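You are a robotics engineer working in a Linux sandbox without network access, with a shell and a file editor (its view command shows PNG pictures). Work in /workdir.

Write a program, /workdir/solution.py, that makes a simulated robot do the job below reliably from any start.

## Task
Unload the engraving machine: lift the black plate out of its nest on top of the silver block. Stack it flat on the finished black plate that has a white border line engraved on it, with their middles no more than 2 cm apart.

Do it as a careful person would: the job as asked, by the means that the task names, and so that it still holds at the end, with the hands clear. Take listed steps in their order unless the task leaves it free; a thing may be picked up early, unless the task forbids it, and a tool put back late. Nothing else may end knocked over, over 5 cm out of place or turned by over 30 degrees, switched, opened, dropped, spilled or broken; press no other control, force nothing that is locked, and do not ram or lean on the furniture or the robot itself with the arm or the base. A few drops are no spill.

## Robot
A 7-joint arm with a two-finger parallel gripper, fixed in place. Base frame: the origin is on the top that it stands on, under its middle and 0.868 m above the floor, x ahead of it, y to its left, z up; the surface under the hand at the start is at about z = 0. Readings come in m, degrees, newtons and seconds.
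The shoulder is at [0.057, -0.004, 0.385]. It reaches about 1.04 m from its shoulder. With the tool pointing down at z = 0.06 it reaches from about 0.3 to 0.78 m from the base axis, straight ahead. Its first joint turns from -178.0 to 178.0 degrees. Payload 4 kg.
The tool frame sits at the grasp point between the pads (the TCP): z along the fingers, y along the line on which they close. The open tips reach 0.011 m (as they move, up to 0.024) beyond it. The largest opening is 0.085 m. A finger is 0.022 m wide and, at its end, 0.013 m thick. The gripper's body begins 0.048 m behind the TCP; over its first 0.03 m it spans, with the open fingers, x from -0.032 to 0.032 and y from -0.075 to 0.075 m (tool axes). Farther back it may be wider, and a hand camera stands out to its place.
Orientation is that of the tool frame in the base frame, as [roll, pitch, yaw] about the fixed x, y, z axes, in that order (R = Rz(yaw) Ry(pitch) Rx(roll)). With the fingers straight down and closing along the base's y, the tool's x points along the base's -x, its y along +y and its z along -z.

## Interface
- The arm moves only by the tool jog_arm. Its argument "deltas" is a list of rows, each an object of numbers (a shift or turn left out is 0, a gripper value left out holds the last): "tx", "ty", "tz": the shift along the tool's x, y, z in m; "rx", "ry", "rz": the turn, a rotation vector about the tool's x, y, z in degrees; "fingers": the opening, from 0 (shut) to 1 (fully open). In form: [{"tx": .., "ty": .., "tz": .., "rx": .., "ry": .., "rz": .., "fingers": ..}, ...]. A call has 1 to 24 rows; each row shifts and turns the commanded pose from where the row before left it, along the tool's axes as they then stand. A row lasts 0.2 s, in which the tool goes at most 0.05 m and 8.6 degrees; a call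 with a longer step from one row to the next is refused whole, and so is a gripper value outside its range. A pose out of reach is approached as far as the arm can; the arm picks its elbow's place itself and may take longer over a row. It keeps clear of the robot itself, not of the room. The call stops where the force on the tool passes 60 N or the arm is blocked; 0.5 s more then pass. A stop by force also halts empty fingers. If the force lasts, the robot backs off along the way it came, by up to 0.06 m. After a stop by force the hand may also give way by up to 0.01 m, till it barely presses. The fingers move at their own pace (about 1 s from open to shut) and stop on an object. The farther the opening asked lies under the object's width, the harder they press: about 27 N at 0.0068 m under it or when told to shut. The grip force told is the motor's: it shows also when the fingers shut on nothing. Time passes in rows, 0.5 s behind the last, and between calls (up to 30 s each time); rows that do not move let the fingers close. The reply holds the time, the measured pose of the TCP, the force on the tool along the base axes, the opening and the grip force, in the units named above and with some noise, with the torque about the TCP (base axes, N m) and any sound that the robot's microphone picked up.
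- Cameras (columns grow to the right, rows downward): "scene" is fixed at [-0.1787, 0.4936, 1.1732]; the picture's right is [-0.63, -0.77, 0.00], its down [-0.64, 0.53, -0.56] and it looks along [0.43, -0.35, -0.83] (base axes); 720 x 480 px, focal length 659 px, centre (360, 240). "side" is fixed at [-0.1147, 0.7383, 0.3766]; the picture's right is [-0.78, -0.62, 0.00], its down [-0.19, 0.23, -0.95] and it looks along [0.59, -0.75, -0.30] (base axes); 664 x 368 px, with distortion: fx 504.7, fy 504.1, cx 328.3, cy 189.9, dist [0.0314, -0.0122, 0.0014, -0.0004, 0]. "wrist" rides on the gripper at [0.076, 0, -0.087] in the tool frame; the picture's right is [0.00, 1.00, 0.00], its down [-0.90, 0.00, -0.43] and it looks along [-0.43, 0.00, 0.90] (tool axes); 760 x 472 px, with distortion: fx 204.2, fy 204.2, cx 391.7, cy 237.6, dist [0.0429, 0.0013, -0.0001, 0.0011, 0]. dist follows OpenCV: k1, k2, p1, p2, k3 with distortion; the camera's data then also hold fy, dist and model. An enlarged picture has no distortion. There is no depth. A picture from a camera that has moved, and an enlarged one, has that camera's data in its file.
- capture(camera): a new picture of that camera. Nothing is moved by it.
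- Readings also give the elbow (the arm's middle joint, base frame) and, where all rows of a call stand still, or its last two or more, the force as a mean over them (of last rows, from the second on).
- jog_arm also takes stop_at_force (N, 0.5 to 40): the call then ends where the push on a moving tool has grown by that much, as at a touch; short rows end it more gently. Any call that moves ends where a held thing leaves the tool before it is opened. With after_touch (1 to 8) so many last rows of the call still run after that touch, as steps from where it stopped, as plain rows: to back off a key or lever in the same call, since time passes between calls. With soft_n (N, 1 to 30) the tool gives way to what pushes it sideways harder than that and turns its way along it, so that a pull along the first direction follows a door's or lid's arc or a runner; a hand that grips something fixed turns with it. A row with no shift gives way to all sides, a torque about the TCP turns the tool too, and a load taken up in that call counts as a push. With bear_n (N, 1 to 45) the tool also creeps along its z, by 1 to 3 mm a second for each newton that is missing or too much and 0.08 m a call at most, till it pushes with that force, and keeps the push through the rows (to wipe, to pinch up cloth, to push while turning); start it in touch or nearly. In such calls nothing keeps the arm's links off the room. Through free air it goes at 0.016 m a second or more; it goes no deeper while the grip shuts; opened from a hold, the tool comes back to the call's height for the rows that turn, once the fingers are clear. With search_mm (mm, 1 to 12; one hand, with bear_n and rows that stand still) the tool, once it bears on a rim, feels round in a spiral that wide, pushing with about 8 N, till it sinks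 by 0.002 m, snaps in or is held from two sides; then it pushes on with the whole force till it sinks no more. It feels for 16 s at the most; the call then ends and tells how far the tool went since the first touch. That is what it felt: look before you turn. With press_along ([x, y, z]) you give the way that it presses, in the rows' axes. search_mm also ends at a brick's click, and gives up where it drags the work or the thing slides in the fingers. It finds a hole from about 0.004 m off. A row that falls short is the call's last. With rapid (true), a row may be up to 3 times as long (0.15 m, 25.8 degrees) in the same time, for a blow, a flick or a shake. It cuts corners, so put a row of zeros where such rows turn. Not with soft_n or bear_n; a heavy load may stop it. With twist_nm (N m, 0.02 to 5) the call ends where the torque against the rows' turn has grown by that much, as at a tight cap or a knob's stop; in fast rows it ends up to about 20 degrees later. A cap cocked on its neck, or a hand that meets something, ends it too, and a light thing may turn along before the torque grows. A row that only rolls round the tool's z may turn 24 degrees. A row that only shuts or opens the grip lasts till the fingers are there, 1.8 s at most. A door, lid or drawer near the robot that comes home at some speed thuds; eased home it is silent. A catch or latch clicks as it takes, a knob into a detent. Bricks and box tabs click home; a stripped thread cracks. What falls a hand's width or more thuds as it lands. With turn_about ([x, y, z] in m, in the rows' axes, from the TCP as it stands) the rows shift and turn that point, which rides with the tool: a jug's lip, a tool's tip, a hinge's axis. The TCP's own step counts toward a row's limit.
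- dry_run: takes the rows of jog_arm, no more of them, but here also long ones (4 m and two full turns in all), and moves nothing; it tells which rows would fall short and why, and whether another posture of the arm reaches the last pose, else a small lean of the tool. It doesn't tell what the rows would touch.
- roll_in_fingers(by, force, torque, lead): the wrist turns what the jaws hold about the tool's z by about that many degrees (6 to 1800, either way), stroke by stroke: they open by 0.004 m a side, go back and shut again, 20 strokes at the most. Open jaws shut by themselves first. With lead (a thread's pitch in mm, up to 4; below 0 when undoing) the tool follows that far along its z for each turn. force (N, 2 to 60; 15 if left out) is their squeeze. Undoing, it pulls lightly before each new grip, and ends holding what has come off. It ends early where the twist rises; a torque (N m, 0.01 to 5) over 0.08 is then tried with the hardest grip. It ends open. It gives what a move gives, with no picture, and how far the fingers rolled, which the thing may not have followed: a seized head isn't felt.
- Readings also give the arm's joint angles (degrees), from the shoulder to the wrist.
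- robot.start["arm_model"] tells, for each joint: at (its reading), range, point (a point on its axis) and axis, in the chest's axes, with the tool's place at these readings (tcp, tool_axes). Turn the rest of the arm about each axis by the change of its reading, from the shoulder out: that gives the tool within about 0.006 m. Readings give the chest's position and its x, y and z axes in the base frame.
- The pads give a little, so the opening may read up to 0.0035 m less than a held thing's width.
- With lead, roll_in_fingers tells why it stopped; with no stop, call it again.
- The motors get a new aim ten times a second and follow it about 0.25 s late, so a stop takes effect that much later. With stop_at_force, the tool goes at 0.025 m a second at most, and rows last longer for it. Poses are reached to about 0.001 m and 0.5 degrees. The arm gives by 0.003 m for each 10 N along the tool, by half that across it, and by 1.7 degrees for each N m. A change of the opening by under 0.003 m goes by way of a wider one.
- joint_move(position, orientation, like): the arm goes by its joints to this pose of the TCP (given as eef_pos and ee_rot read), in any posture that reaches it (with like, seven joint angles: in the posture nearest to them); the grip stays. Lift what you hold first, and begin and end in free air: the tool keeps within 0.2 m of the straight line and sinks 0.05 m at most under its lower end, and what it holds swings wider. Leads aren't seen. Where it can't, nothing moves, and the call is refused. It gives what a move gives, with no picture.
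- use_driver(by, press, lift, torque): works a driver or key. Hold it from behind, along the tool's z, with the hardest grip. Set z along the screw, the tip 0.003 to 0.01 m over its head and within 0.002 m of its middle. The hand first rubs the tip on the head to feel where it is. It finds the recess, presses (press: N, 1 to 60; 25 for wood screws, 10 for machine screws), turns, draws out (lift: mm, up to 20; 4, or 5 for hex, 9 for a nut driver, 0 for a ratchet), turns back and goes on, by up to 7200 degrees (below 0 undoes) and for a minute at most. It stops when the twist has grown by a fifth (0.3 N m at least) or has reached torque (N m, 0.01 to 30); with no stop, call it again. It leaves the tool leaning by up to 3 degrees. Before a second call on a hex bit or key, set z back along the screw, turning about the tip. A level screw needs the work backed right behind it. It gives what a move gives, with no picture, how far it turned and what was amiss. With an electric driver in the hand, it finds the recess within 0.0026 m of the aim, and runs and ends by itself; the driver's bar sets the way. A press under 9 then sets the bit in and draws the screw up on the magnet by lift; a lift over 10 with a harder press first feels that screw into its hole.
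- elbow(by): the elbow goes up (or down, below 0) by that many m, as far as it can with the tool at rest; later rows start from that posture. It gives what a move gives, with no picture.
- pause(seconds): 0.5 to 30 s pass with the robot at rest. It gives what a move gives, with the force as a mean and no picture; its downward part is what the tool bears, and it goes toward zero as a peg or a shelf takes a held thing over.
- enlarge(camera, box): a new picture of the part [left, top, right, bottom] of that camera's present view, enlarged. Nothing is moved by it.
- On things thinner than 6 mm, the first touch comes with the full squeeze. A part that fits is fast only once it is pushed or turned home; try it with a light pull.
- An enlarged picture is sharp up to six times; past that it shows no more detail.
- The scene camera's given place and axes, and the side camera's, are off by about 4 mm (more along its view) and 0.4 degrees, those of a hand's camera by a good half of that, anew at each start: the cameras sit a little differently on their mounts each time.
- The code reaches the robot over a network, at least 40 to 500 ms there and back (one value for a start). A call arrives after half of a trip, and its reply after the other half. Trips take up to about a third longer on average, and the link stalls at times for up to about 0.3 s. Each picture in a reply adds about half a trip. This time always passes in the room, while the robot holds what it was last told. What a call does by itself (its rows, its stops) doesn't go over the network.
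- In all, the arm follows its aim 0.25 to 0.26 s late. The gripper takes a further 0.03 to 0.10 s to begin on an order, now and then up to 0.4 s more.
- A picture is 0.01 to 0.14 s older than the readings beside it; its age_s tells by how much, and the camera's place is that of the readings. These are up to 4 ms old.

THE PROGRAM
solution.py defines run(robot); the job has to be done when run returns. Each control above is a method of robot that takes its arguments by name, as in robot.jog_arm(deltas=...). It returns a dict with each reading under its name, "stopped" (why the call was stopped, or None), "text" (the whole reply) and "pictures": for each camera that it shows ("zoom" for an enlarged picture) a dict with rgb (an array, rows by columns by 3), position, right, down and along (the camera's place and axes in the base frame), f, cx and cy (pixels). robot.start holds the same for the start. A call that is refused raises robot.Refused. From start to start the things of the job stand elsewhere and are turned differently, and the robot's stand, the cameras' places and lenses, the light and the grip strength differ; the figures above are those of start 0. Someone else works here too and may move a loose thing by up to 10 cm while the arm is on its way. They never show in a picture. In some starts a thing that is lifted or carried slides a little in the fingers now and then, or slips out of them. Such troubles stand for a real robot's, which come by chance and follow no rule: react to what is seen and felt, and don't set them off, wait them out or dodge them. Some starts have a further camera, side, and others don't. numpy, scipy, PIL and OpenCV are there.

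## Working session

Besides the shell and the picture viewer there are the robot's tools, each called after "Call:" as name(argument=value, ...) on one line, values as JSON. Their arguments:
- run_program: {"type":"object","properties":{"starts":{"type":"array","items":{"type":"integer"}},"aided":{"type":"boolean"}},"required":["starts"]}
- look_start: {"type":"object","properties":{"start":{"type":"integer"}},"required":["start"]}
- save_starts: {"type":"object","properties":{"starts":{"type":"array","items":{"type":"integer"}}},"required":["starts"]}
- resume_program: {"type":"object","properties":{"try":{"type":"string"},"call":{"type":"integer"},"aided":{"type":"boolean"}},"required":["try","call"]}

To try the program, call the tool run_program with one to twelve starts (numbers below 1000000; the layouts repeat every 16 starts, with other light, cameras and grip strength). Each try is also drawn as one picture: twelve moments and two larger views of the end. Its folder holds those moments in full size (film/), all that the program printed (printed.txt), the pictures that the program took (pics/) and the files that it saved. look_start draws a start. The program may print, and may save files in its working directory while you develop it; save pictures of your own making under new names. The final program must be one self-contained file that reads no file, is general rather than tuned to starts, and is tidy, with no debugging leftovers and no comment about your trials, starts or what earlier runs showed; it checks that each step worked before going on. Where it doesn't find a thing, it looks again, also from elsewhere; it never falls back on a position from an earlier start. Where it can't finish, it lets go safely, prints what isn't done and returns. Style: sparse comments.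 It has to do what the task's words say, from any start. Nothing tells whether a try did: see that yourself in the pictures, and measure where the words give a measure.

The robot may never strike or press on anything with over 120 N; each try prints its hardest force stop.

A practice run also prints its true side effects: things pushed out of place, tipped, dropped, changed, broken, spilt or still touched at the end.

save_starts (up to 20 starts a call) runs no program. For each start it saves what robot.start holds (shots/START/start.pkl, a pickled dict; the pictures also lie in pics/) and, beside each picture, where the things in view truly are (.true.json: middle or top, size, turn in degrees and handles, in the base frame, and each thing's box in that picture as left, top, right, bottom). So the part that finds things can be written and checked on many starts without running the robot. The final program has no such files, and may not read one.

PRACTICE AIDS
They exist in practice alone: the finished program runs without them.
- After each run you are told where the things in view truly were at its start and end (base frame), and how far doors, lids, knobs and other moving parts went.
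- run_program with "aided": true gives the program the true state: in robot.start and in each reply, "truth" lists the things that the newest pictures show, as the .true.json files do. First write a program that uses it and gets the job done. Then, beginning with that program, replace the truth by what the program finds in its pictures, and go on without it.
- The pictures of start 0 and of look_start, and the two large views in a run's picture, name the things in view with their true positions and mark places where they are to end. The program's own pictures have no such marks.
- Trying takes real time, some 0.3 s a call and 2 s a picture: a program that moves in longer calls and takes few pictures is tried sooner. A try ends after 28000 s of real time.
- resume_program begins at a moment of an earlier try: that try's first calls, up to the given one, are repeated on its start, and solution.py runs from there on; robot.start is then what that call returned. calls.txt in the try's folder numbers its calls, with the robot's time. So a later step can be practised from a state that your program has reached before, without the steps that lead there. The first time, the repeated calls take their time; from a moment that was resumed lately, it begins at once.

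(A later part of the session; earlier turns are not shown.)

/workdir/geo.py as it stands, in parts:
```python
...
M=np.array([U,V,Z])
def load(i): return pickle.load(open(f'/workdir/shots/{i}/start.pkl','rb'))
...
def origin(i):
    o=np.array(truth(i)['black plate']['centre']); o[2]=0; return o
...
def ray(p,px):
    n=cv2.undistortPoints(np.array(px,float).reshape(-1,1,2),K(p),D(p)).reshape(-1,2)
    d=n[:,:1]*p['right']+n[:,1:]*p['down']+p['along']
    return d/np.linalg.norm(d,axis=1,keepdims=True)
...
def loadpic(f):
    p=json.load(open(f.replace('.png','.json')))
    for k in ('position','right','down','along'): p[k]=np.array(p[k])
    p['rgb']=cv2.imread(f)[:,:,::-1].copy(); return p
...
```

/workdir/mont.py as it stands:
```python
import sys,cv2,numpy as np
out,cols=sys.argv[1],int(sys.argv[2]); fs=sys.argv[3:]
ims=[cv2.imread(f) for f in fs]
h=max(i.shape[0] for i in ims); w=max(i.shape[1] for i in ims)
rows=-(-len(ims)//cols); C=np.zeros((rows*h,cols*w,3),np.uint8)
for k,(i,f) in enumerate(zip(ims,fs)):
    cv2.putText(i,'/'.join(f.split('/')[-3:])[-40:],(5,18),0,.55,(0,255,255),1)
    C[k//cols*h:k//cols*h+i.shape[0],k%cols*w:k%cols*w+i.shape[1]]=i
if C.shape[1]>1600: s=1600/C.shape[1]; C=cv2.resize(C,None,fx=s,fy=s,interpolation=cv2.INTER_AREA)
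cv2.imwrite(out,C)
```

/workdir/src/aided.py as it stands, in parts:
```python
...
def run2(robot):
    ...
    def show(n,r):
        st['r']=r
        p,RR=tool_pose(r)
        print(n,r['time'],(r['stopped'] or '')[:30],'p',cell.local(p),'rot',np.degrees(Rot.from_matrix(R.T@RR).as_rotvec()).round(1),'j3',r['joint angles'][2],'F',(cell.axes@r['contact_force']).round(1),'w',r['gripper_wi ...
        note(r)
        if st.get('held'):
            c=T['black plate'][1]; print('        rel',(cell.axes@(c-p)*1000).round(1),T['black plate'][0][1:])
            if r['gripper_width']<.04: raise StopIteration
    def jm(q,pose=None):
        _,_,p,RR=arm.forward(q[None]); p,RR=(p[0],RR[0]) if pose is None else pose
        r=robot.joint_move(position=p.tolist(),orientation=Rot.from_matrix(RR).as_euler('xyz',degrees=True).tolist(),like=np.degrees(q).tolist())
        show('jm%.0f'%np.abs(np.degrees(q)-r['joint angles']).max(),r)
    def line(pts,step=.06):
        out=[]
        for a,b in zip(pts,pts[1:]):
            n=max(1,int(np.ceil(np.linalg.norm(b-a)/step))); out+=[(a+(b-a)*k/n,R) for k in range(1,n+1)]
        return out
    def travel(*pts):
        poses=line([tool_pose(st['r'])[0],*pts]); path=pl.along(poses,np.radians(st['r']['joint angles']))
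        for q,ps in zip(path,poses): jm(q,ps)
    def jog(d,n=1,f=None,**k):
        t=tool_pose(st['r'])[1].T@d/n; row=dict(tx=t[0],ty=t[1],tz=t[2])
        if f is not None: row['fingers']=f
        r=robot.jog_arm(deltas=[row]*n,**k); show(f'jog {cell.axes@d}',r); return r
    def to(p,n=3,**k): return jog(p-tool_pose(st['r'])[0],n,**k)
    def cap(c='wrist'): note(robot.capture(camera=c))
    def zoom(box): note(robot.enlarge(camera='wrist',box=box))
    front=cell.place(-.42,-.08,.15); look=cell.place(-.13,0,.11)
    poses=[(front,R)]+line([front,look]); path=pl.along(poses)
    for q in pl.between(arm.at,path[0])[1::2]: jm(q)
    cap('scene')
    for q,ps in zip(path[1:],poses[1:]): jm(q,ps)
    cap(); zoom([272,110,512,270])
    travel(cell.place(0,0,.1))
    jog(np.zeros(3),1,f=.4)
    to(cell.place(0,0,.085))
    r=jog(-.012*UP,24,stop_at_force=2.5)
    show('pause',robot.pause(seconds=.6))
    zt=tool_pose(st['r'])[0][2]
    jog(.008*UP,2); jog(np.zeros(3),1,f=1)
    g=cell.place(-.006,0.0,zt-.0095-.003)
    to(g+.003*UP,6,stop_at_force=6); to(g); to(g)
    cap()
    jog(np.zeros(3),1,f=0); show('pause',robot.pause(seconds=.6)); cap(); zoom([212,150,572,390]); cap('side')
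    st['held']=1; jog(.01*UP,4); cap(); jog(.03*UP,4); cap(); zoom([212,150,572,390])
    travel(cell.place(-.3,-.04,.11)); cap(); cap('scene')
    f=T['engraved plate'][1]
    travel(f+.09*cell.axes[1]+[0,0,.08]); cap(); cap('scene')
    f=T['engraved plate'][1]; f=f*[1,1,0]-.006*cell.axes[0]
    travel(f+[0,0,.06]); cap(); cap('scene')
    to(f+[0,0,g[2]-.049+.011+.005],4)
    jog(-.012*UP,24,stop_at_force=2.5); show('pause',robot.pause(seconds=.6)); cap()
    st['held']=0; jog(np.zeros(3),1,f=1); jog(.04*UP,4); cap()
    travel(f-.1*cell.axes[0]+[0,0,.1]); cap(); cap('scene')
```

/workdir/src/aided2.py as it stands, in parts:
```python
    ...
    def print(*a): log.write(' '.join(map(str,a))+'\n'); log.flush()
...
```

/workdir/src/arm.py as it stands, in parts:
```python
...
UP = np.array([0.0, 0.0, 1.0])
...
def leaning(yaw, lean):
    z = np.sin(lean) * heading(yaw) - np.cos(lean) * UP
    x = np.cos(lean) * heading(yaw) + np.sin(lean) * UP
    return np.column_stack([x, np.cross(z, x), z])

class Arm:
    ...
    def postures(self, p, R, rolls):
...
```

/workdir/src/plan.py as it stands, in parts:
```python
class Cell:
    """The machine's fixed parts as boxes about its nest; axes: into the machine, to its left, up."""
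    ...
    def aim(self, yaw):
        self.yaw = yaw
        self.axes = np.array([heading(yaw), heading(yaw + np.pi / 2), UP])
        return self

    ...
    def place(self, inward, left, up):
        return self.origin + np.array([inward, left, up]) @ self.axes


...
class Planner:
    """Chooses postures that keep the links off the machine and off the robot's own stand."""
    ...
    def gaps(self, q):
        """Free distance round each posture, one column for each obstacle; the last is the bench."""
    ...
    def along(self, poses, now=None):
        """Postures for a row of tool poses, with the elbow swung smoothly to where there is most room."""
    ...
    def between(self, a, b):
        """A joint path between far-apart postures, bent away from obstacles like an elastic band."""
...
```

```bash
cd /workdir; cat > rel.sh <<'E'
grep -v TRUE $1/log.txt | sed -n '/stopped in row/,$p' | tail -n +${2:-5} | awk '/rel/{printf " %s", $0; next}{printf "\n%s",$0}' | sed 's/rot \[[^]]*\]//; s/j3 [-0-9.]*//' | tr -s ' ' | cut -c1-190
E
for s in 0 1; do echo == $s; sh rel.sh runs/006_start$s; done; echo; echo == 3;  sh rel.sh runs/006_start3 | tail -8
```

```text
== 0

jog [-0.0059 -0.0007 -0.0293] 48.1 p [-0.0057 -0.0011 0.0582] F [0.4 0.4 0.1] w 0.0854 0.1 
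jog [-0.0003 0.0011 -0.0023] 49.4 p [-0.0064 -0.0004 0.0555] F [ 0.3 0.1 -0.4] w 0.0854 0.1 
jog [0.0004 0.0004 0.0004] 50.7 p [-0.0052 -0.0004 0.0565] F [0.4 0.8 0.7] w 0.0854 0.0 
jog [0. 0. 0.] 53.0 p [-0.0052 -0.0004 0.0569] F [-1.1 -0.8 2.8] w 0.0601 27.1 
pause 54.2 p [-0.0053 -0.0004 0.0569] F [ 0.1 -0.3 3. ] w 0.0601 26.9 
jog [0. 0. 0.01] 56.5 p [-0.0049 0.0002 0.0653] F [ 0.1 -0.4 -0.8] w 0.0601 26.8 rel [ 4.9 -0.2 -4.3] (-135.0, 0)
jog [0. 0. 0.03] 58.2 p [-0.0057 0.0007 0.0958] F [ 0.7 0. -0.5] w 0.0601 26.4 rel [ 4.9 -0. -5.8] (-135.0, 3)
jm1 60.3 p [-0.0653 -0.0071 0.0987] F [ 0.1 0.9 -0.4] w 0.0601 26.4 rel [ 5.9 0.1 -5.7] (-135.0, 3)
jm2 61.5 p [-0.1235 -0.0159 0.1012] F [-0.2 -0.2 -1.6] w 0.0601 27.0 rel [ 5.4 -0.4 -5.2] (-135.0, 3)
jm2 62.9 p [-0.1826 -0.0235 0.104 ] F [ 0.2 0.9 -0.8] w 0.0601 26.6 rel [ 5.2 0.2 -6. ] (-135.0, 3)
jm2 64.2 p [-0.2415 -0.0316 0.1069] F [-0.1 0.7 -1.8] w 0.0601 26.7 rel [ 5.3 0.5 -5.9] (-135.0, 3)
jm1 65.6 p [-0.3006 -0.0397 0.11 ] F [-0.1 0.2 -0.5] w 0.0601 26.4 rel [ 5. 0.1 -5. ] (-135.0, 3)
jm1 68.4 p [-0.3508 -0.0422 0.1056] F [ 0.1 0.2 -1.4] w 0.0601 26.7 rel [ 5. 0.5 -5.6] (-135.0, 3)
jm1 70.5 p [-0.4012 -0.0445 0.101 ] F [-0.4 -0.3 -0.5] w 0.0601 26.4 rel [ 5.2 -0.7 -6. ] (-135.0, 3)
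jm1 72.1 p [-0.4514 -0.0474 0.0971] F [-0.2 0.2 -0.9] w 0.0601 26.3 rel [ 5.2 -0. -6.1] (-135.0, 3)
jm2 73.5 p [-0.5016 -0.0503 0.0925] F [ 0.2 -0.4 -2.4] w 0.0601 27.2 rel [ 5.2 0.8 -5.5] (-135.0, 3)
jm2 74.8 p [-0.5523 -0.0526 0.0874] F [-0.4 -0.9 -0.7] w 0.0601 26.7 rel [ 4.9 0.3 -5.4] (-135.0, 3)
jm0 76.8 p [-0.5546 -0.0972 0.0741] F [0.3 0.3 0. ] w 0.0601 27.2 rel [ 5.2 0.4 -6.1] (-135.0, 3)
jm2 78.1 p [-0.558 -0.1425 0.0601] F [-0.4 -0.3 -1.9] w 0.0601 26.5 rel [ 5. -0.4 -6.1] (-135.0, 3)
jog [ 0.0004 -0.0004 -0.0251] 80.1 p [-0.5569 -0.143 0.0346] F [0. 1.1 0.2] w 0.0601 26.8 rel [ 5.4 0.1 -5.6] (-135.0, 4)
jog [ 0. 0. -0.016] 82.5 stopped in row 8: the force on p [-0.5573 -0.1426 0.0309] F [0.7 0.7 0.2] w 0.0601 26.8 rel [ 5.7 -0.2 -5.9] (-135.0, 3)
pause 83.7 p [-0.5573 -0.1426 0.0309] F [-0.4 0.6 -0.6] w 0.0601 26.3 rel [ 5.7 -0.2 -5.9] (-135.0, 3)
jog [0. 0. 0.] 85.3 p [-0.5573 -0.1426 0.0309] F [ 0.4 -0.5 0. ] w 0.0852 0.1 
jog [0. 0. 0.04] 86.7 p [-0.5571 -0.143 0.0718] F [-0.1 -0.4 0. ] w 0.0852 0.1 
jm2 88.5 p [-0.6074 -0.1427 0.0859] F [-0.1 0.1 0.2] w 0.0852 0.0 
jm2 89.7 p [-0.6576 -0.1434 0.1002] F [0.1 0.6 0.5] w 0.0852 0.0 
== 1

jog [-0.0073 -0.0001 -0.0284] 47.1 p [-0.0069 0.0007 0.0594] F [ 0.1 0.3 -0.6] w 0.0851 0.0 
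jog [ 0.0009 -0.0007 -0.0031] 48.3 p [-0.0046 -0.0005 0.0558] F [-0.8 0.1 -0.7] w 0.0851 0.1 
jog [-0.0014 0.0005 0.0005] 49.4 p [-0.0073 0.0006 0.0568] F [-0.3 1.3 0.7] w 0.0851 0.1 
jog [0. 0. 0.] 51.5 p [-0.0073 0.0002 0.0568] F [-0.4 -2.3 0.6] w 0.0603 29.5 
pause 52.6 p [-0.0073 0.0002 0.0568] F [-1.5 -2.6 1.3] w 0.0603 29.3 
jog [0. 0. 0.01] 54.4 p [-0.0071 0.0011 0.067 ] F [-0.2 -0.9 -0.7] w 0.0603 29.3 rel [ 7.8 -0.4 -4. ] (-135.0, 0)
jog [0. 0. 0.03] 55.9 p [-0.0066 -0.0005 0.0974] F [-0.4 0.1 -1. ] w 0.0603 28.8 rel [ 7.3 -0.2 -4.4] (-135.0, 0)
jm3 57.4 p [-0.065 -0.0081 0.1008] F [-1.3 1.1 -0.1] w 0.0497 0.0 rel [-51.7 -20.9 -84.8] (-115.0, 42)
jm7 58.3 the held thing left the tool; p [-0.0774 -0.0066 0.0992] F [-2. 2.5 -0.3] w 0.0001 24.4 rel [-187.1 -141.8 -327.2] (-61.0, 93)

== 3
jm8 85.0 p [-0.5841 -0.1973 0.06 ] F [-0.4 -0.4 -1.2] w 0.0601 29.2 rel [ 6.4 0. -4. ] (-135.0, 0)
jog [ 0.0004 -0. -0.025 ] 87.3 p [-0.5831 -0.1977 0.034 ] F [-0.6 -0.4 -0.6] w 0.0601 29.3 rel [ 6.8 0.4 -4. ] (-135.0, 0)
jog [ 0. 0. -0.016] 89.7 stopped in row 8: the force on p [-0.5831 -0.1969 0.0314] F [ 0.5 0.4 -0.1] w 0.0601 29.5 rel [ 6.1 0.3 -4.4] (-135.0, 0)
pause 91.0 p [-0.5831 -0.1969 0.0314] F [ 0.2 -0.2 0.1] w 0.0601 29.8 rel [ 6.1 0.3 -4.4] (-135.0, 0)
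jog [0. 0. 0.] 92.8 p [-0.5829 -0.1976 0.0311] F [-0.6 -0.4 -0.3] w 0.0852 0.1 
jog [0. 0. 0.04] 94.3 p [-0.5834 -0.1962 0.0705] F [-0.6 0.1 -0.3] w 0.0852 0.2 
jm2 96.7 p [-0.6334 -0.1964 0.085 ] F [-0.1 -0.1 -0.4] w 0.0852 0.0 
jm3 98.1 p [-0.6837 -0.1975 0.1004] F [-0.4 -1.1 0.1] w 0.0852 0.0 
```

```bash
cd /workdir; python3 - <<'E'
from geo import *
d='runs/003_start4/pics/'; o=origin(4)
def tri2(obs):
    A=np.zeros((3,3));b=np.zeros(3);L=[]
    for f,x,y in obs:
        p=loadpic(d+f+'_wrist.png'); dd=M@ray(p,[x,y])[0]; oo=M@(p['position']-o)
        P=np.eye(3)-np.outer(dd,dd);A+=P;b+=P@oo;L.append((P,oo))
    X=np.linalg.solve(A,b); return X,np.array([np.linalg.norm(P@(X-oo)) for P,oo in L])
print('cover left end',tri2([('003',258,141),('005',1005-760,175),('015',1004-760,741-480)]))
print('cover right end',tri2([('003',488,128),('005',1278-760,155),('015',1325-760,733-480)]))
print('cover top left',tri2([('003',312,116),('005',1062-760,146),('015',1072-760,715-480)]))
print('cover top right',tri2([('003',440,113),('005',1218-760,144),('015',1240-760,715-480)]))
print('green front left',tri2([('003',268,128),('005',1015-760,160),('015',1018-760,720-480),('017',238,1275-960)]))
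print('green front right',tri2([('003',470,120),('005',1250-760,148),('015',1296-760,716-480),('017',548,1275-960)]))
print('base plate screw L',tri2([('015',1103-760,704-480),('017',337,1255-960),('005',1090-760,139)]))
print('base plate screw R',tri2([('015',1202-760,704-480),('017',447,1255-960),('005',1171-760,137)]))
print('chuck front left',tri2([('015',1107-760,664-480),('017',336,1230-960),('005',1091-760,91)]))
print('green screws',tri2([('015',1073-760,596-480),('017',307,1120-960),('019',1057-760,1172-960)]))
print('green back left',tri2([('015',1048-760,572-480),('017',278,1097-960),('019',1023-760,1135-960)]))
print('rail',tri2([('015',1152-760,752-480),('005',1137-760,197),('003',371,166)]))
for x,y in [(55,50),(150,112),(250,157),(350,182),(450,186),(585,165)]:
    p=loadpic(d+'003_wrist.png'); dd=M@ray(p,[x,y])[0]; oo=M@(p['position']-o); print('bench edge',oo+dd*(0.005-oo[2])/dd[2])
E
python3 mont.py pics/m.png 2 runs/005_start1/film/11*.png runs/006_start1/film/11*.png runs/004_start0/pics/053_wrist.png runs/003_start4/pics/015_wrist.png
```

```text
cover left end (array([-0.1386,  0.2166, -0.0629]), array([0.0011, 0.0017, 0.0006]))
cover right end (array([-0.1334, -0.2269, -0.0296]), array([0.0027, 0.0038, 0.0021]))
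cover top left (array([-0.1122,  0.106 , -0.0251]), array([0.006 , 0.0043, 0.0019]))
cover top right (array([-0.1075, -0.133 , -0.0274]), array([0.0087, 0.0036, 0.0121]))
green front left (array([-0.11  ,  0.2013, -0.0579]), array([0.0022, 0.0037, 0.0029, 0.0013]))
green front right (array([-0.1099, -0.1944, -0.0355]), array([0.0056, 0.004 , 0.0034, 0.0055]))
base plate screw L (array([-0.0897,  0.0704, -0.0348]), array([0.0012, 0.0011, 0.0012]))
base plate screw R (array([-0.0917, -0.0668, -0.0276]), array([0.0041, 0.0025, 0.0044]))
chuck front left (array([-0.0687,  0.054 ,  0.0293]), array([0.0017, 0.0022, 0.001 ]))
green screws (array([ 0.1397,  0.1486, -0.0577]), array([0.0003, 0.0012, 0.0009]))
green back left (array([ 0.2051,  0.212 , -0.0632]), array([0.0046, 0.0076, 0.0072]))
rail (array([-0.1443, -0.0014, -0.1243]), array([0.0011, 0.0007, 0.0013]))
bench edge [-0.031   0.5193  0.005 ]
bench edge [-0.1538  0.3356  0.005 ]
bench edge [-0.2346  0.167   0.005 ]
bench edge [-0.2768  0.0122  0.005 ]
bench edge [-0.2833 -0.1365  0.005 ]
bench edge [-0.2493 -0.3368  0.005 ]
```

View /workdir/pics/m.png

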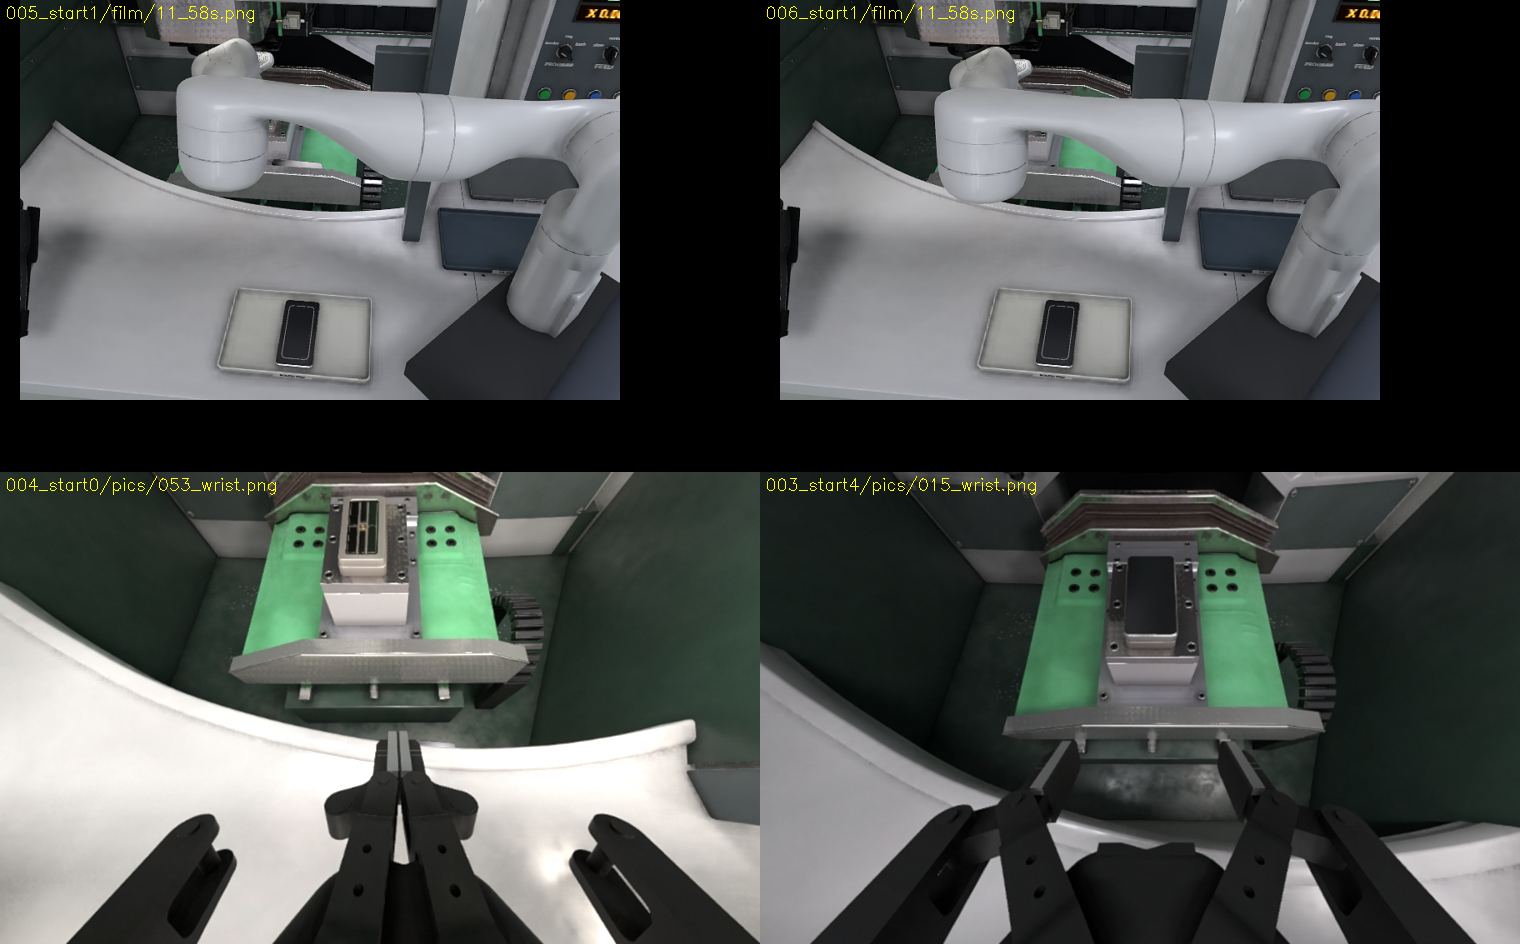

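```bash
cd /workdir; cat > t3.py <<'E'
from geo import *
exec(open('src/arm.py').read()+open('src/plan.py').read())
for i in (12,1,0,7,8):
    s=load(i); arm=Arm(s); cell=Cell(origin(i)).aim(np.radians(-45)); pl=Planner(arm,cell); R=leaning(cell.yaw,np.radians(45))
    G=[]
    for w in [(0,0,.056),(0,0,.1),(-.1,0,.075),(-.2,0,.075),(-.3,0,.075),(-.36,0,.075)]:
        q,ok=arm.postures(cell.place(*w),R,pl.ROLLS); G.append(np.where(ok,pl.gaps(q)[:,:-1].min(1),-1))
    print(i); print(np.degrees(pl.ROLLS)[14::2]); print(np.array(G)[:,14::2].round(3))
E
python3 t3.py
python3 - <<'E'
s=open('/workdir/src/aided.py').read()
i=s.index("    front=cell.place")
s=s[:i]+'''    front=cell.place(-.42,-.08,.15); look=cell.place(-.13,0,.11)
    poses=[(front,R)]+line([front,look,cell.place(-.004,0,.09)]); path=pl.along(poses)
    for q in pl.between(arm.at,path[0])[1::2]: jm(q)
    n=len(line([front,look]))
    for k,(q,ps) in enumerate(zip(path[1:],poses[1:])):
        if k%2==1 or k>=n-1: jm(q,ps)
        if k==n-1: zoom([272,100,512,260]); cap('scene')
    g=cell.place(-.004,0,.058)
    to(g+.003*UP,8); to(g)
    jog(np.zeros(3),1,f=0); print('stopped in row'); zoom([212,150,572,390])
    st['held']=1; jog(.018*UP,4); zoom([212,150,572,390])
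    to(cell.place(-.34,0,.076),12); zoom([212,150,572,390])
    f=T['engraved plate'][1]
    travel(f+.09*cell.axes[1]+[0,0,.06]); cap(); cap('scene')
    f=T['engraved plate'][1]; f=f*[1,1,0]-.004*cell.axes[0]
    travel(f+[0,0,.05]); zoom([212,150,572,390])
    to(f+[0,0,.036],4)
    jog(-.012*UP,24,stop_at_force=2.5)
    st['held']=0; jog(np.zeros(3),1,f=1); jog(.04*UP,4)
    travel(f-.1*cell.axes[0]+[0,0,.1]); zoom([272,100,512,260]); cap('scene')
'''
s=s.replace("if r['gripper_width']<.04: raise StopIteration","if r['gripper_width']<.055: robot.pause(seconds=1); jog0(); raise StopIteration")
s=s.replace("    def cap(c=","    def jog0(): st['held']=0; jog(.03*UP,2,f=1); cap()\n    def cap(c=")
open('/workdir/src/aided3.py','w').write(s)
E
cat src/arm.py src/plan.py src/aided3.py > solution.py
```

```text
12
[ 50.  60.  70.  80.  90. 100. 110.]
[[ 0.023  0.049  0.07   0.07   0.07   0.07   0.07 ]
 [-0.005  0.016  0.036  0.058  0.07   0.07   0.07 ]
 [ 0.067  0.082  0.096  0.104  0.103  0.104  0.105]
 [ 0.1    0.091  0.085  0.08   0.079  0.08   0.084]
 [ 0.076  0.064  0.054  0.047  0.045  0.047  0.053]
 [ 0.057  0.044  0.034  0.027  0.025  0.027  0.032]]
1
[ 50.  60.  70.  80.  90. 100. 110.]
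[[ 0.024  0.052  0.07   0.07   0.07   0.07   0.07 ]
 [-0.001  0.021  0.038  0.057  0.07   0.07   0.07 ]
 [ 0.069  0.083  0.095  0.101  0.102  0.102  0.102]
 [ 0.102  0.094  0.088  0.084  0.083  0.084  0.088]
 [ 0.081  0.072  0.063  0.057  0.054  0.056  0.061]
 [ 0.065  0.054  0.045  0.039  0.036  0.038  0.044]]
0
[ 50.  60.  70.  80.  90. 100. 110.]
[[0.021 0.053 0.07  0.07  0.07  0.07  0.07 ]
 [0.005 0.024 0.042 0.057 0.07  0.07  0.07 ]
 [0.073 0.084 0.096 0.098 0.099 0.1   0.1  ]
 [0.105 0.099 0.094 0.091 0.089 0.09  0.093]
 [0.086 0.079 0.073 0.068 0.066 0.067 0.071]
 [0.074 0.065 0.057 0.052 0.05  0.051 0.056]]
7
[ 50.  60.  70.  80.  90. 100. 110.]
[[0.024 0.047 0.07  0.07  0.07  0.07  0.07 ]
 [0.004 0.028 0.042 0.057 0.069 0.07  0.07 ]
 [0.074 0.085 0.094 0.096 0.096 0.097 0.097]
 [0.108 0.105 0.101 0.098 0.097 0.098 0.1  ]
 [0.092 0.086 0.082 0.079 0.078 0.079 0.082]
 [0.082 0.076 0.071 0.067 0.065 0.066 0.069]]
8
[ 50.  60.  70.  80.  90. 100. 110.]
[[0.012 0.028 0.034 0.038 0.04  0.038 0.034]
 [0.005 0.021 0.038 0.047 0.048 0.047 0.042]
 [0.056 0.081 0.092 0.094 0.094 0.095 0.095]
 [0.107 0.105 0.101 0.099 0.098 0.099 0.101]
 [0.093 0.088 0.085 0.083 0.082 0.083 0.085]
 [0.085 0.08  0.077 0.075 0.074 0.075 0.077]]
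```

Call:
run_program(starts=[1,4,6,7,10,11,12,13,14,15], aided=true)

```text
start 1: the program ran to its end; ended at 63 s after 39 calls; force stops 0; side effects: none; picture: runs/007_start1/film.png
truly, at the start (base frame, m): black plate middle [0.79, -0.017, 0.053], turned -135.0 degrees; engraved plate middle [0.296, 0.268, 0.008], turned -135.0 degrees; pendant handwheel middle [0.602, 0.578, 0.197], turned to -0.0 degrees (shut 0.0, open 360.0); handwheel pendant middle [0.595, 0.582, 0.154], turned -139.0 degrees; axis knob middle [0.584, 0.61, 0.162], turned to -0.0 degrees (shut 0.0, open -135.0); outfeed tray middle [0.296, 0.268, 0.007], turned -135.0 degrees; step knob middle [0.561, 0.629, 0.133], turned to -0.0 degrees (shut 0.0, open -90.0); sliding guard middle [0.635, 0.274, 0.679], slid to 0.45 (shut 0.0, open 0.45)
truly, at the end (base frame, m): black plate middle [0.296, 0.267, 0.015], turned -135.0 degrees; engraved plate middle [0.296, 0.268, 0.008], turned -135.0 degrees; outfeed tray middle [0.296, 0.268, 0.007], turned -135.0 degrees; handwheel pendant middle [0.595, 0.582, 0.154], turned -139.0 degrees; step knob middle [0.561, 0.629, 0.133], turned to -0.0 degrees (shut 0.0, open -90.0)
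truly, parts that move: pendant handwheel turns from 0 (shut) to 360 (open) degrees: -0 at the start, -0 to -0 on the way, -0 at the end; axis knob turns from 0 (shut) to -135 (open) degrees: -0 at the start, -0 to -0 on the way, -0 at the end; step knob turns from 0 (shut) to -90 (open) degrees: -0 at the start, -0 to -0 on the way, -0 at the end; sliding guard slides from 0 (shut) to 450 (open) mm: 450 at the start, 450 to 450 on the way, 450 at the end; machine table slides from 0 (shut) to 228 (open) mm: 0 at the start, 0 to 0 on the way, 0 at the end; spindle head slides from 0 (shut) to 60 (open) mm: -0 at the start, -0 to -0 on the way, -0 at the end

start 4: the program ran to its end; ended at 62 s after 39 calls; force stops 0; side effects: none; picture: runs/007_start4/film.png
truly, at the start (base frame, m): black plate middle [0.79, -0.017, 0.053], turned -135.0 degrees; engraved plate middle [0.304, 0.276, 0.008], turned -135.0 degrees; outfeed tray middle [0.304, 0.276, 0.007], turned -135.0 degrees; handwheel pendant middle [0.595, 0.582, 0.154], turned -139.0 degrees; axis knob middle [0.583, 0.61, 0.162], turned to -0.0 degrees (shut 0.0, open -135.0); step knob middle [0.561, 0.629, 0.133], turned to -0.0 degrees (shut 0.0, open -90.0)
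truly, at the end (base frame, m): black plate middle [0.304, 0.276, 0.015], turned -135.0 degrees; engraved plate middle [0.304, 0.276, 0.008], turned -135.0 degrees; outfeed tray middle [0.304, 0.276, 0.007], turned -135.0 degrees
truly, parts that move: axis knob turns from 0 (shut) to -135 (open) degrees: -0 at the start, -0 to -0 on the way, -0 at the end; step knob turns from 0 (shut) to -90 (open) degrees: -0 at the start, -0 to -0 on the way, -0 at the end; machine table slides from 0 (shut) to 228 (open) mm: 0 at the start, 0 to 0 on the way, -0 at the end; spindle nose turns from 0 (shut) to 360 (open) degrees: 0 at the start, 0 to 0 on the way, 0 at the end; spindle head slides from 0 (shut) to 60 (open) mm: -0 at the start, -0 to -0 on the way, -0 at the end

start 6: the program ran to its end; ended at 66 s after 39 calls; force stops 0; side effects: none; picture: runs/007_start6/film.png
truly, at the start (base frame, m): black plate middle [0.826, 0.018, 0.053], turned -135.0 degrees; engraved plate middle [0.321, 0.245, 0.008], turned -135.0 degrees; outfeed tray middle [0.321, 0.245, 0.007], turned -135.0 degrees; pendant handwheel middle [0.637, 0.613, 0.197], turned to -0.0 degrees (shut 0.0, open 360.0); handwheel pendant middle [0.631, 0.617, 0.154], turned -139.0 degrees; axis knob middle [0.619, 0.646, 0.162], turned to -0.0 degrees (shut 0.0, open -135.0); step knob middle [0.596, 0.665, 0.133], turned to -0.0 degrees (shut 0.0, open -90.0)
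truly, at the end (base frame, m): black plate middle [0.321, 0.245, 0.015], turned -135.0 degrees; engraved plate middle [0.321, 0.245, 0.008], turned -135.0 degrees; outfeed tray middle [0.321, 0.245, 0.007], turned -135.0 degrees
truly, parts that move: pendant handwheel turns from 0 (shut) to 360 (open) degrees: -0 at the start, -0 to -0 on the way, -0 at the end; axis knob turns from 0 (shut) to -135 (open) degrees: -0 at the start, -0 to -0 on the way, -0 at the end; step knob turns from 0 (shut) to -90 (open) degrees: -0 at the start, -0 to -0 on the way, -0 at the end; machine table slides from 0 (shut) to 228 (open) mm: 0 at the start, 0 to 0 on the way, -0 at the end; spindle head slides from 0 (shut) to 60 (open) mm: -0 at the start, -0 to -0 on the way, -0 at the end

start 7: the program ran to its end; ended at 66 s after 40 calls; force stops 0; side effects: none; picture: runs/007_start7/film.png
truly, at the start (base frame, m): black plate middle [0.861, 0.054, 0.053], turned -135.0 degrees; engraved plate middle [0.297, 0.339, 0.008], turned -135.0 degrees; outfeed tray middle [0.297, 0.339, 0.007], turned -135.0 degrees
truly, at the end (base frame, m): black plate middle [0.298, 0.338, 0.015], turned -135.0 degrees; engraved plate middle [0.297, 0.339, 0.008], turned -135.0 degrees; outfeed tray middle [0.297, 0.339, 0.007], turned -135.0 degrees
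truly, parts that move: pendant handwheel turns from 0 (shut) to 360 (open) degrees: -0 at the start, -0 to -0 on the way, -0 at the end; axis knob turns from 0 (shut) to -135 (open) degrees: -0 at the start, -0 to -0 on the way, -0 at the end; step knob turns from 0 (shut) to -90 (open) degrees: -0 at the start, -0 to -0 on the way, -0 at the end; machine table slides from 0 (shut) to 228 (open) mm: 0 at the start, 0 to 0 on the way, 0 at the end; spindle head slides from 0 (shut) to 60 (open) mm: -0 at the start, -0 to -0 on the way, -0 at the end

start 10: the program ran to its end; ended at 66 s after 40 calls; force stops 0; side effects: none; picture: runs/007_start10/film.png
truly, at the start (base frame, m): black plate middle [0.79, -0.017, 0.053], turned -135.0 degrees; engraved plate middle [0.235, 0.26, 0.008], turned -135.0 degrees; outfeed tray middle [0.235, 0.26, 0.007], turned -135.0 degrees; pendant handwheel middle [0.602, 0.578, 0.197], turned to -0.0 degrees (shut 0.0, open 360.0); handwheel pendant middle [0.595, 0.582, 0.154], turned -139.0 degrees; axis knob middle [0.584, 0.61, 0.162], turned to -0.0 degrees (shut 0.0, open -135.0); step knob middle [0.561, 0.629, 0.133], turned to -0.0 degrees (shut 0.0, open -90.0)
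truly, at the end (base frame, m): black plate middle [0.236, 0.26, 0.015], turned -135.0 degrees; engraved plate middle [0.235, 0.26, 0.008], turned -135.0 degrees; outfeed tray middle [0.235, 0.26, 0.007], turned -135.0 degrees
truly, parts that move: pendant handwheel turns from 0 (shut) to 360 (open) degrees: -0 at the start, -0 to -0 on the way, -0 at the end; axis knob turns from 0 (shut) to -135 (open) degrees: -0 at the start, -0 to -0 on the way, -0 at the end; step knob turns from 0 (shut) to -90 (open) degrees: -0 at the start, -0 to -0 on the way, -0 at the end; machine table slides from 0 (shut) to 228 (open) mm: 0 at the start, 0 to 0 on the way, 0 at the end; spindle head slides from 0 (shut) to 60 (open) mm: -0 at the start, -0 to -0 on the way, -0 at the end

start 11: the program ran to its end; ended at 45 s after 24 calls; force stops 0; side effects: none; picture: runs/007_start11/film.png
truly, at the start (base frame, m): black plate middle [0.79, -0.017, 0.053], turned -135.0 degrees; engraved plate middle [0.306, 0.278, 0.008], turned -135.0 degrees; outfeed tray middle [0.306, 0.278, 0.007], turned -135.0 degrees; pendant handwheel middle [0.602, 0.578, 0.197], turned to -0.0 degrees (shut 0.0, open 360.0); handwheel pendant middle [0.595, 0.582, 0.154], turned -139.0 degrees; axis knob middle [0.583, 0.61, 0.162], turned to -0.0 degrees (shut 0.0, open -135.0); step knob middle [0.561, 0.629, 0.133], turned to -0.0 degrees (shut 0.0, open -90.0)
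truly, at the end (base frame, m): black plate middle [0.79, -0.017, 0.053], turned -135.0 degrees; engraved plate middle [0.306, 0.278, 0.008], turned -135.0 degrees; machine table middle [0.822, -0.052, -0.067], slid to 0.0 (shut 0.0, open 0.228); spindle nose middle [1.037, -0.016, 0.074], turned to 0.0 degrees (shut 0.0, open 360.0); spindle head middle [1.048, -0.046, 0.369], slid to -0.0 (shut 0.0, open 0.06)
truly, parts that move: pendant handwheel turns from 0 (shut) to 360 (open) degrees: -0 at the start, -0 to -0 on the way, -0 at the end; axis knob turns from 0 (shut) to -135 (open) degrees: -0 at the start, -0 to -0 on the way, -0 at the end; step knob turns from 0 (shut) to -90 (open) degrees: -0 at the start, -0 to -0 on the way, -0 at the end; machine table slides from 0 (shut) to 228 (open) mm: 0 at the start, 0 to 0 on the way, 0 at the end; spindle nose turns from 0 (shut) to 360 (open) degrees: 0 at the start, 0 to 0 on the way, 0 at the end; spindle head slides from 0 (shut) to 60 (open) mm: -0 at the start, -0 to -0 on the way, -0 at the end
LOST

start 12: the program ran to its end; ended at 73 s after 39 calls; force stops 0; side effects: none; picture: runs/007_start12/film.png
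truly, at the start (base frame, m): black plate middle [0.755, -0.053, 0.053], turned -135.0 degrees; engraved plate middle [0.255, 0.227, 0.008], turned -135.0 degrees; outfeed tray middle [0.255, 0.227, 0.007], turned -135.0 degrees; handwheel pendant middle [0.56, 0.546, 0.154], turned -139.0 degrees
truly, at the end (base frame, m): black plate middle [0.255, 0.227, 0.015], turned -135.0 degrees; engraved plate middle [0.255, 0.227, 0.008], turned -135.0 degrees; outfeed tray middle [0.255, 0.227, 0.007], turned -135.0 degrees
truly, parts that move: machine table slides from 0 (shut) to 228 (open) mm: 0 at the start, 0 to 0 on the way, 0 at the end; spindle nose turns from 0 (shut) to 360 (open) degrees: 0 at the start, 0 to 0 on the way, 0 at the end; spindle head slides from 0 (shut) to 60 (open) mm: -0 at the start, -0 to -0 on the way, -0 at the end

start 13: the program ran to its end; ended at 74 s after 39 calls; force stops 0; side effects: none; picture: runs/007_start13/film.png
truly, at the start (base frame, m): black plate middle [0.79, -0.017, 0.053], turned -135.0 degrees; engraved plate middle [0.301, 0.272, 0.008], turned -135.0 degrees; outfeed tray middle [0.301, 0.272, 0.007], turned -135.0 degrees; pendant handwheel middle [0.602, 0.578, 0.197], turned to -0.0 degrees (shut 0.0, open 360.0); handwheel pendant middle [0.595, 0.582, 0.154], turned -139.0 degrees; axis knob middle [0.584, 0.61, 0.162], turned to -0.0 degrees (shut 0.0, open -135.0); step knob middle [0.561, 0.629, 0.133], turned to -0.0 degrees (shut 0.0, open -90.0)
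truly, at the end (base frame, m): black plate middle [0.301, 0.272, 0.015], turned -135.0 degrees; engraved plate middle [0.301, 0.272, 0.008], turned -135.0 degrees; outfeed tray middle [0.301, 0.272, 0.007], turned -135.0 degrees; handwheel pendant middle [0.595, 0.582, 0.154], turned -139.0 degrees; axis knob middle [0.584, 0.61, 0.162], turned to -0.0 degrees (shut 0.0, open -135.0)
truly, parts that move: pendant handwheel turns from 0 (shut) to 360 (open) degrees: -0 at the start, -0 to -0 on the way, -0 at the end; axis knob turns from 0 (shut) to -135 (open) degrees: -0 at the start, -0 to -0 on the way, -0 at the end; step knob turns from 0 (shut) to -90 (open) degrees: -0 at the start, -0 to -0 on the way, -0 at the end; machine table slides from 0 (shut) to 228 (open) mm: 0 at the start, 0 to 0 on the way, 0 at the end; spindle head slides from 0 (shut) to 60 (open) mm: -0 at the start, -0 to -0 on the way, -0 at the end

start 14: the program ran to its end; ended at 68 s after 39 calls; force stops 0; side effects: none; picture: runs/007_start14/film.png
truly, at the start (base frame, m): black plate middle [0.755, -0.053, 0.053], turned -135.0 degrees; engraved plate middle [0.255, 0.227, 0.008], turned -135.0 degrees; outfeed tray middle [0.255, 0.227, 0.007], turned -135.0 degrees; pendant handwheel middle [0.566, 0.543, 0.197], turned to -0.0 degrees (shut 0.0, open 360.0); handwheel pendant middle [0.56, 0.546, 0.154], turned -139.0 degrees; axis knob middle [0.548, 0.575, 0.162], turned to -0.0 degrees (shut 0.0, open -135.0); step knob middle [0.526, 0.594, 0.133], turned to -0.0 degrees (shut 0.0, open -90.0); sliding guard middle [0.6, 0.239, 0.679], slid to 0.45 (shut 0.0, open 0.45); pendant cord middle [0.744, 0.548, 0.197]
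truly, at the end (base frame, m): black plate middle [0.256, 0.227, 0.015], turned -134.0 degrees; engraved plate middle [0.255, 0.227, 0.008], turned -135.0 degrees; outfeed tray middle [0.255, 0.227, 0.007], turned -135.0 degrees
truly, parts that move: pendant handwheel turns from 0 (shut) to 360 (open) degrees: -0 at the start, -0 to -0 on the way, -0 at the end; axis knob turns from 0 (shut) to -135 (open) degrees: -0 at the start, -0 to -0 on the way, -0 at the end; step knob turns from 0 (shut) to -90 (open) degrees: -0 at the start, -0 to -0 on the way, -0 at the end; sliding guard slides from 0 (shut) to 450 (open) mm: 450 at the start, 450 to 450 on the way, 450 at the end; machine table slides from 0 (shut) to 228 (open) mm: 0 at the start, 0 to 0 on the way, 0 at the end; spindle head slides from 0 (shut) to 60 (open) mm: -0 at the start, -0 to -0 on the way, -0 at the end

start 15: the program ran to its end; ended at 74 s after 39 calls; force stops 0; side effects: none; picture: runs/007_start15/film.png
truly, at the start (base frame, m): black plate middle [0.79, -0.017, 0.053], turned -135.0 degrees; engraved plate middle [0.301, 0.272, 0.008], turned -135.0 degrees; outfeed tray middle [0.301, 0.272, 0.007], turned -135.0 degrees; handwheel pendant middle [0.595, 0.582, 0.154], turned -139.0 degrees; axis knob middle [0.584, 0.61, 0.162], turned to -0.0 degrees (shut 0.0, open -135.0); step knob middle [0.561, 0.629, 0.133], turned to -0.0 degrees (shut 0.0, open -90.0)
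truly, at the end (base frame, m): black plate middle [0.301, 0.272, 0.015], turned -135.0 degrees; engraved plate middle [0.301, 0.272, 0.008], turned -135.0 degrees; outfeed tray middle [0.301, 0.272, 0.007], turned -135.0 degrees; handwheel pendant middle [0.595, 0.582, 0.154], turned -139.0 degrees
truly, parts that move: axis knob turns from 0 (shut) to -135 (open) degrees: -0 at the start, -0 to -0 on the way, -0 at the end; step knob turns from 0 (shut) to -90 (open) degrees: -0 at the start, -0 to -0 on the way, -0 at the end; machine table slides from 0 (shut) to 228 (open) mm: 0 at the start, 0 to 0 on the way, 0 at the end; spindle head slides from 0 (shut) to 60 (open) mm: -0 at the start, -0 to -0 on the way, -0 at the end
```

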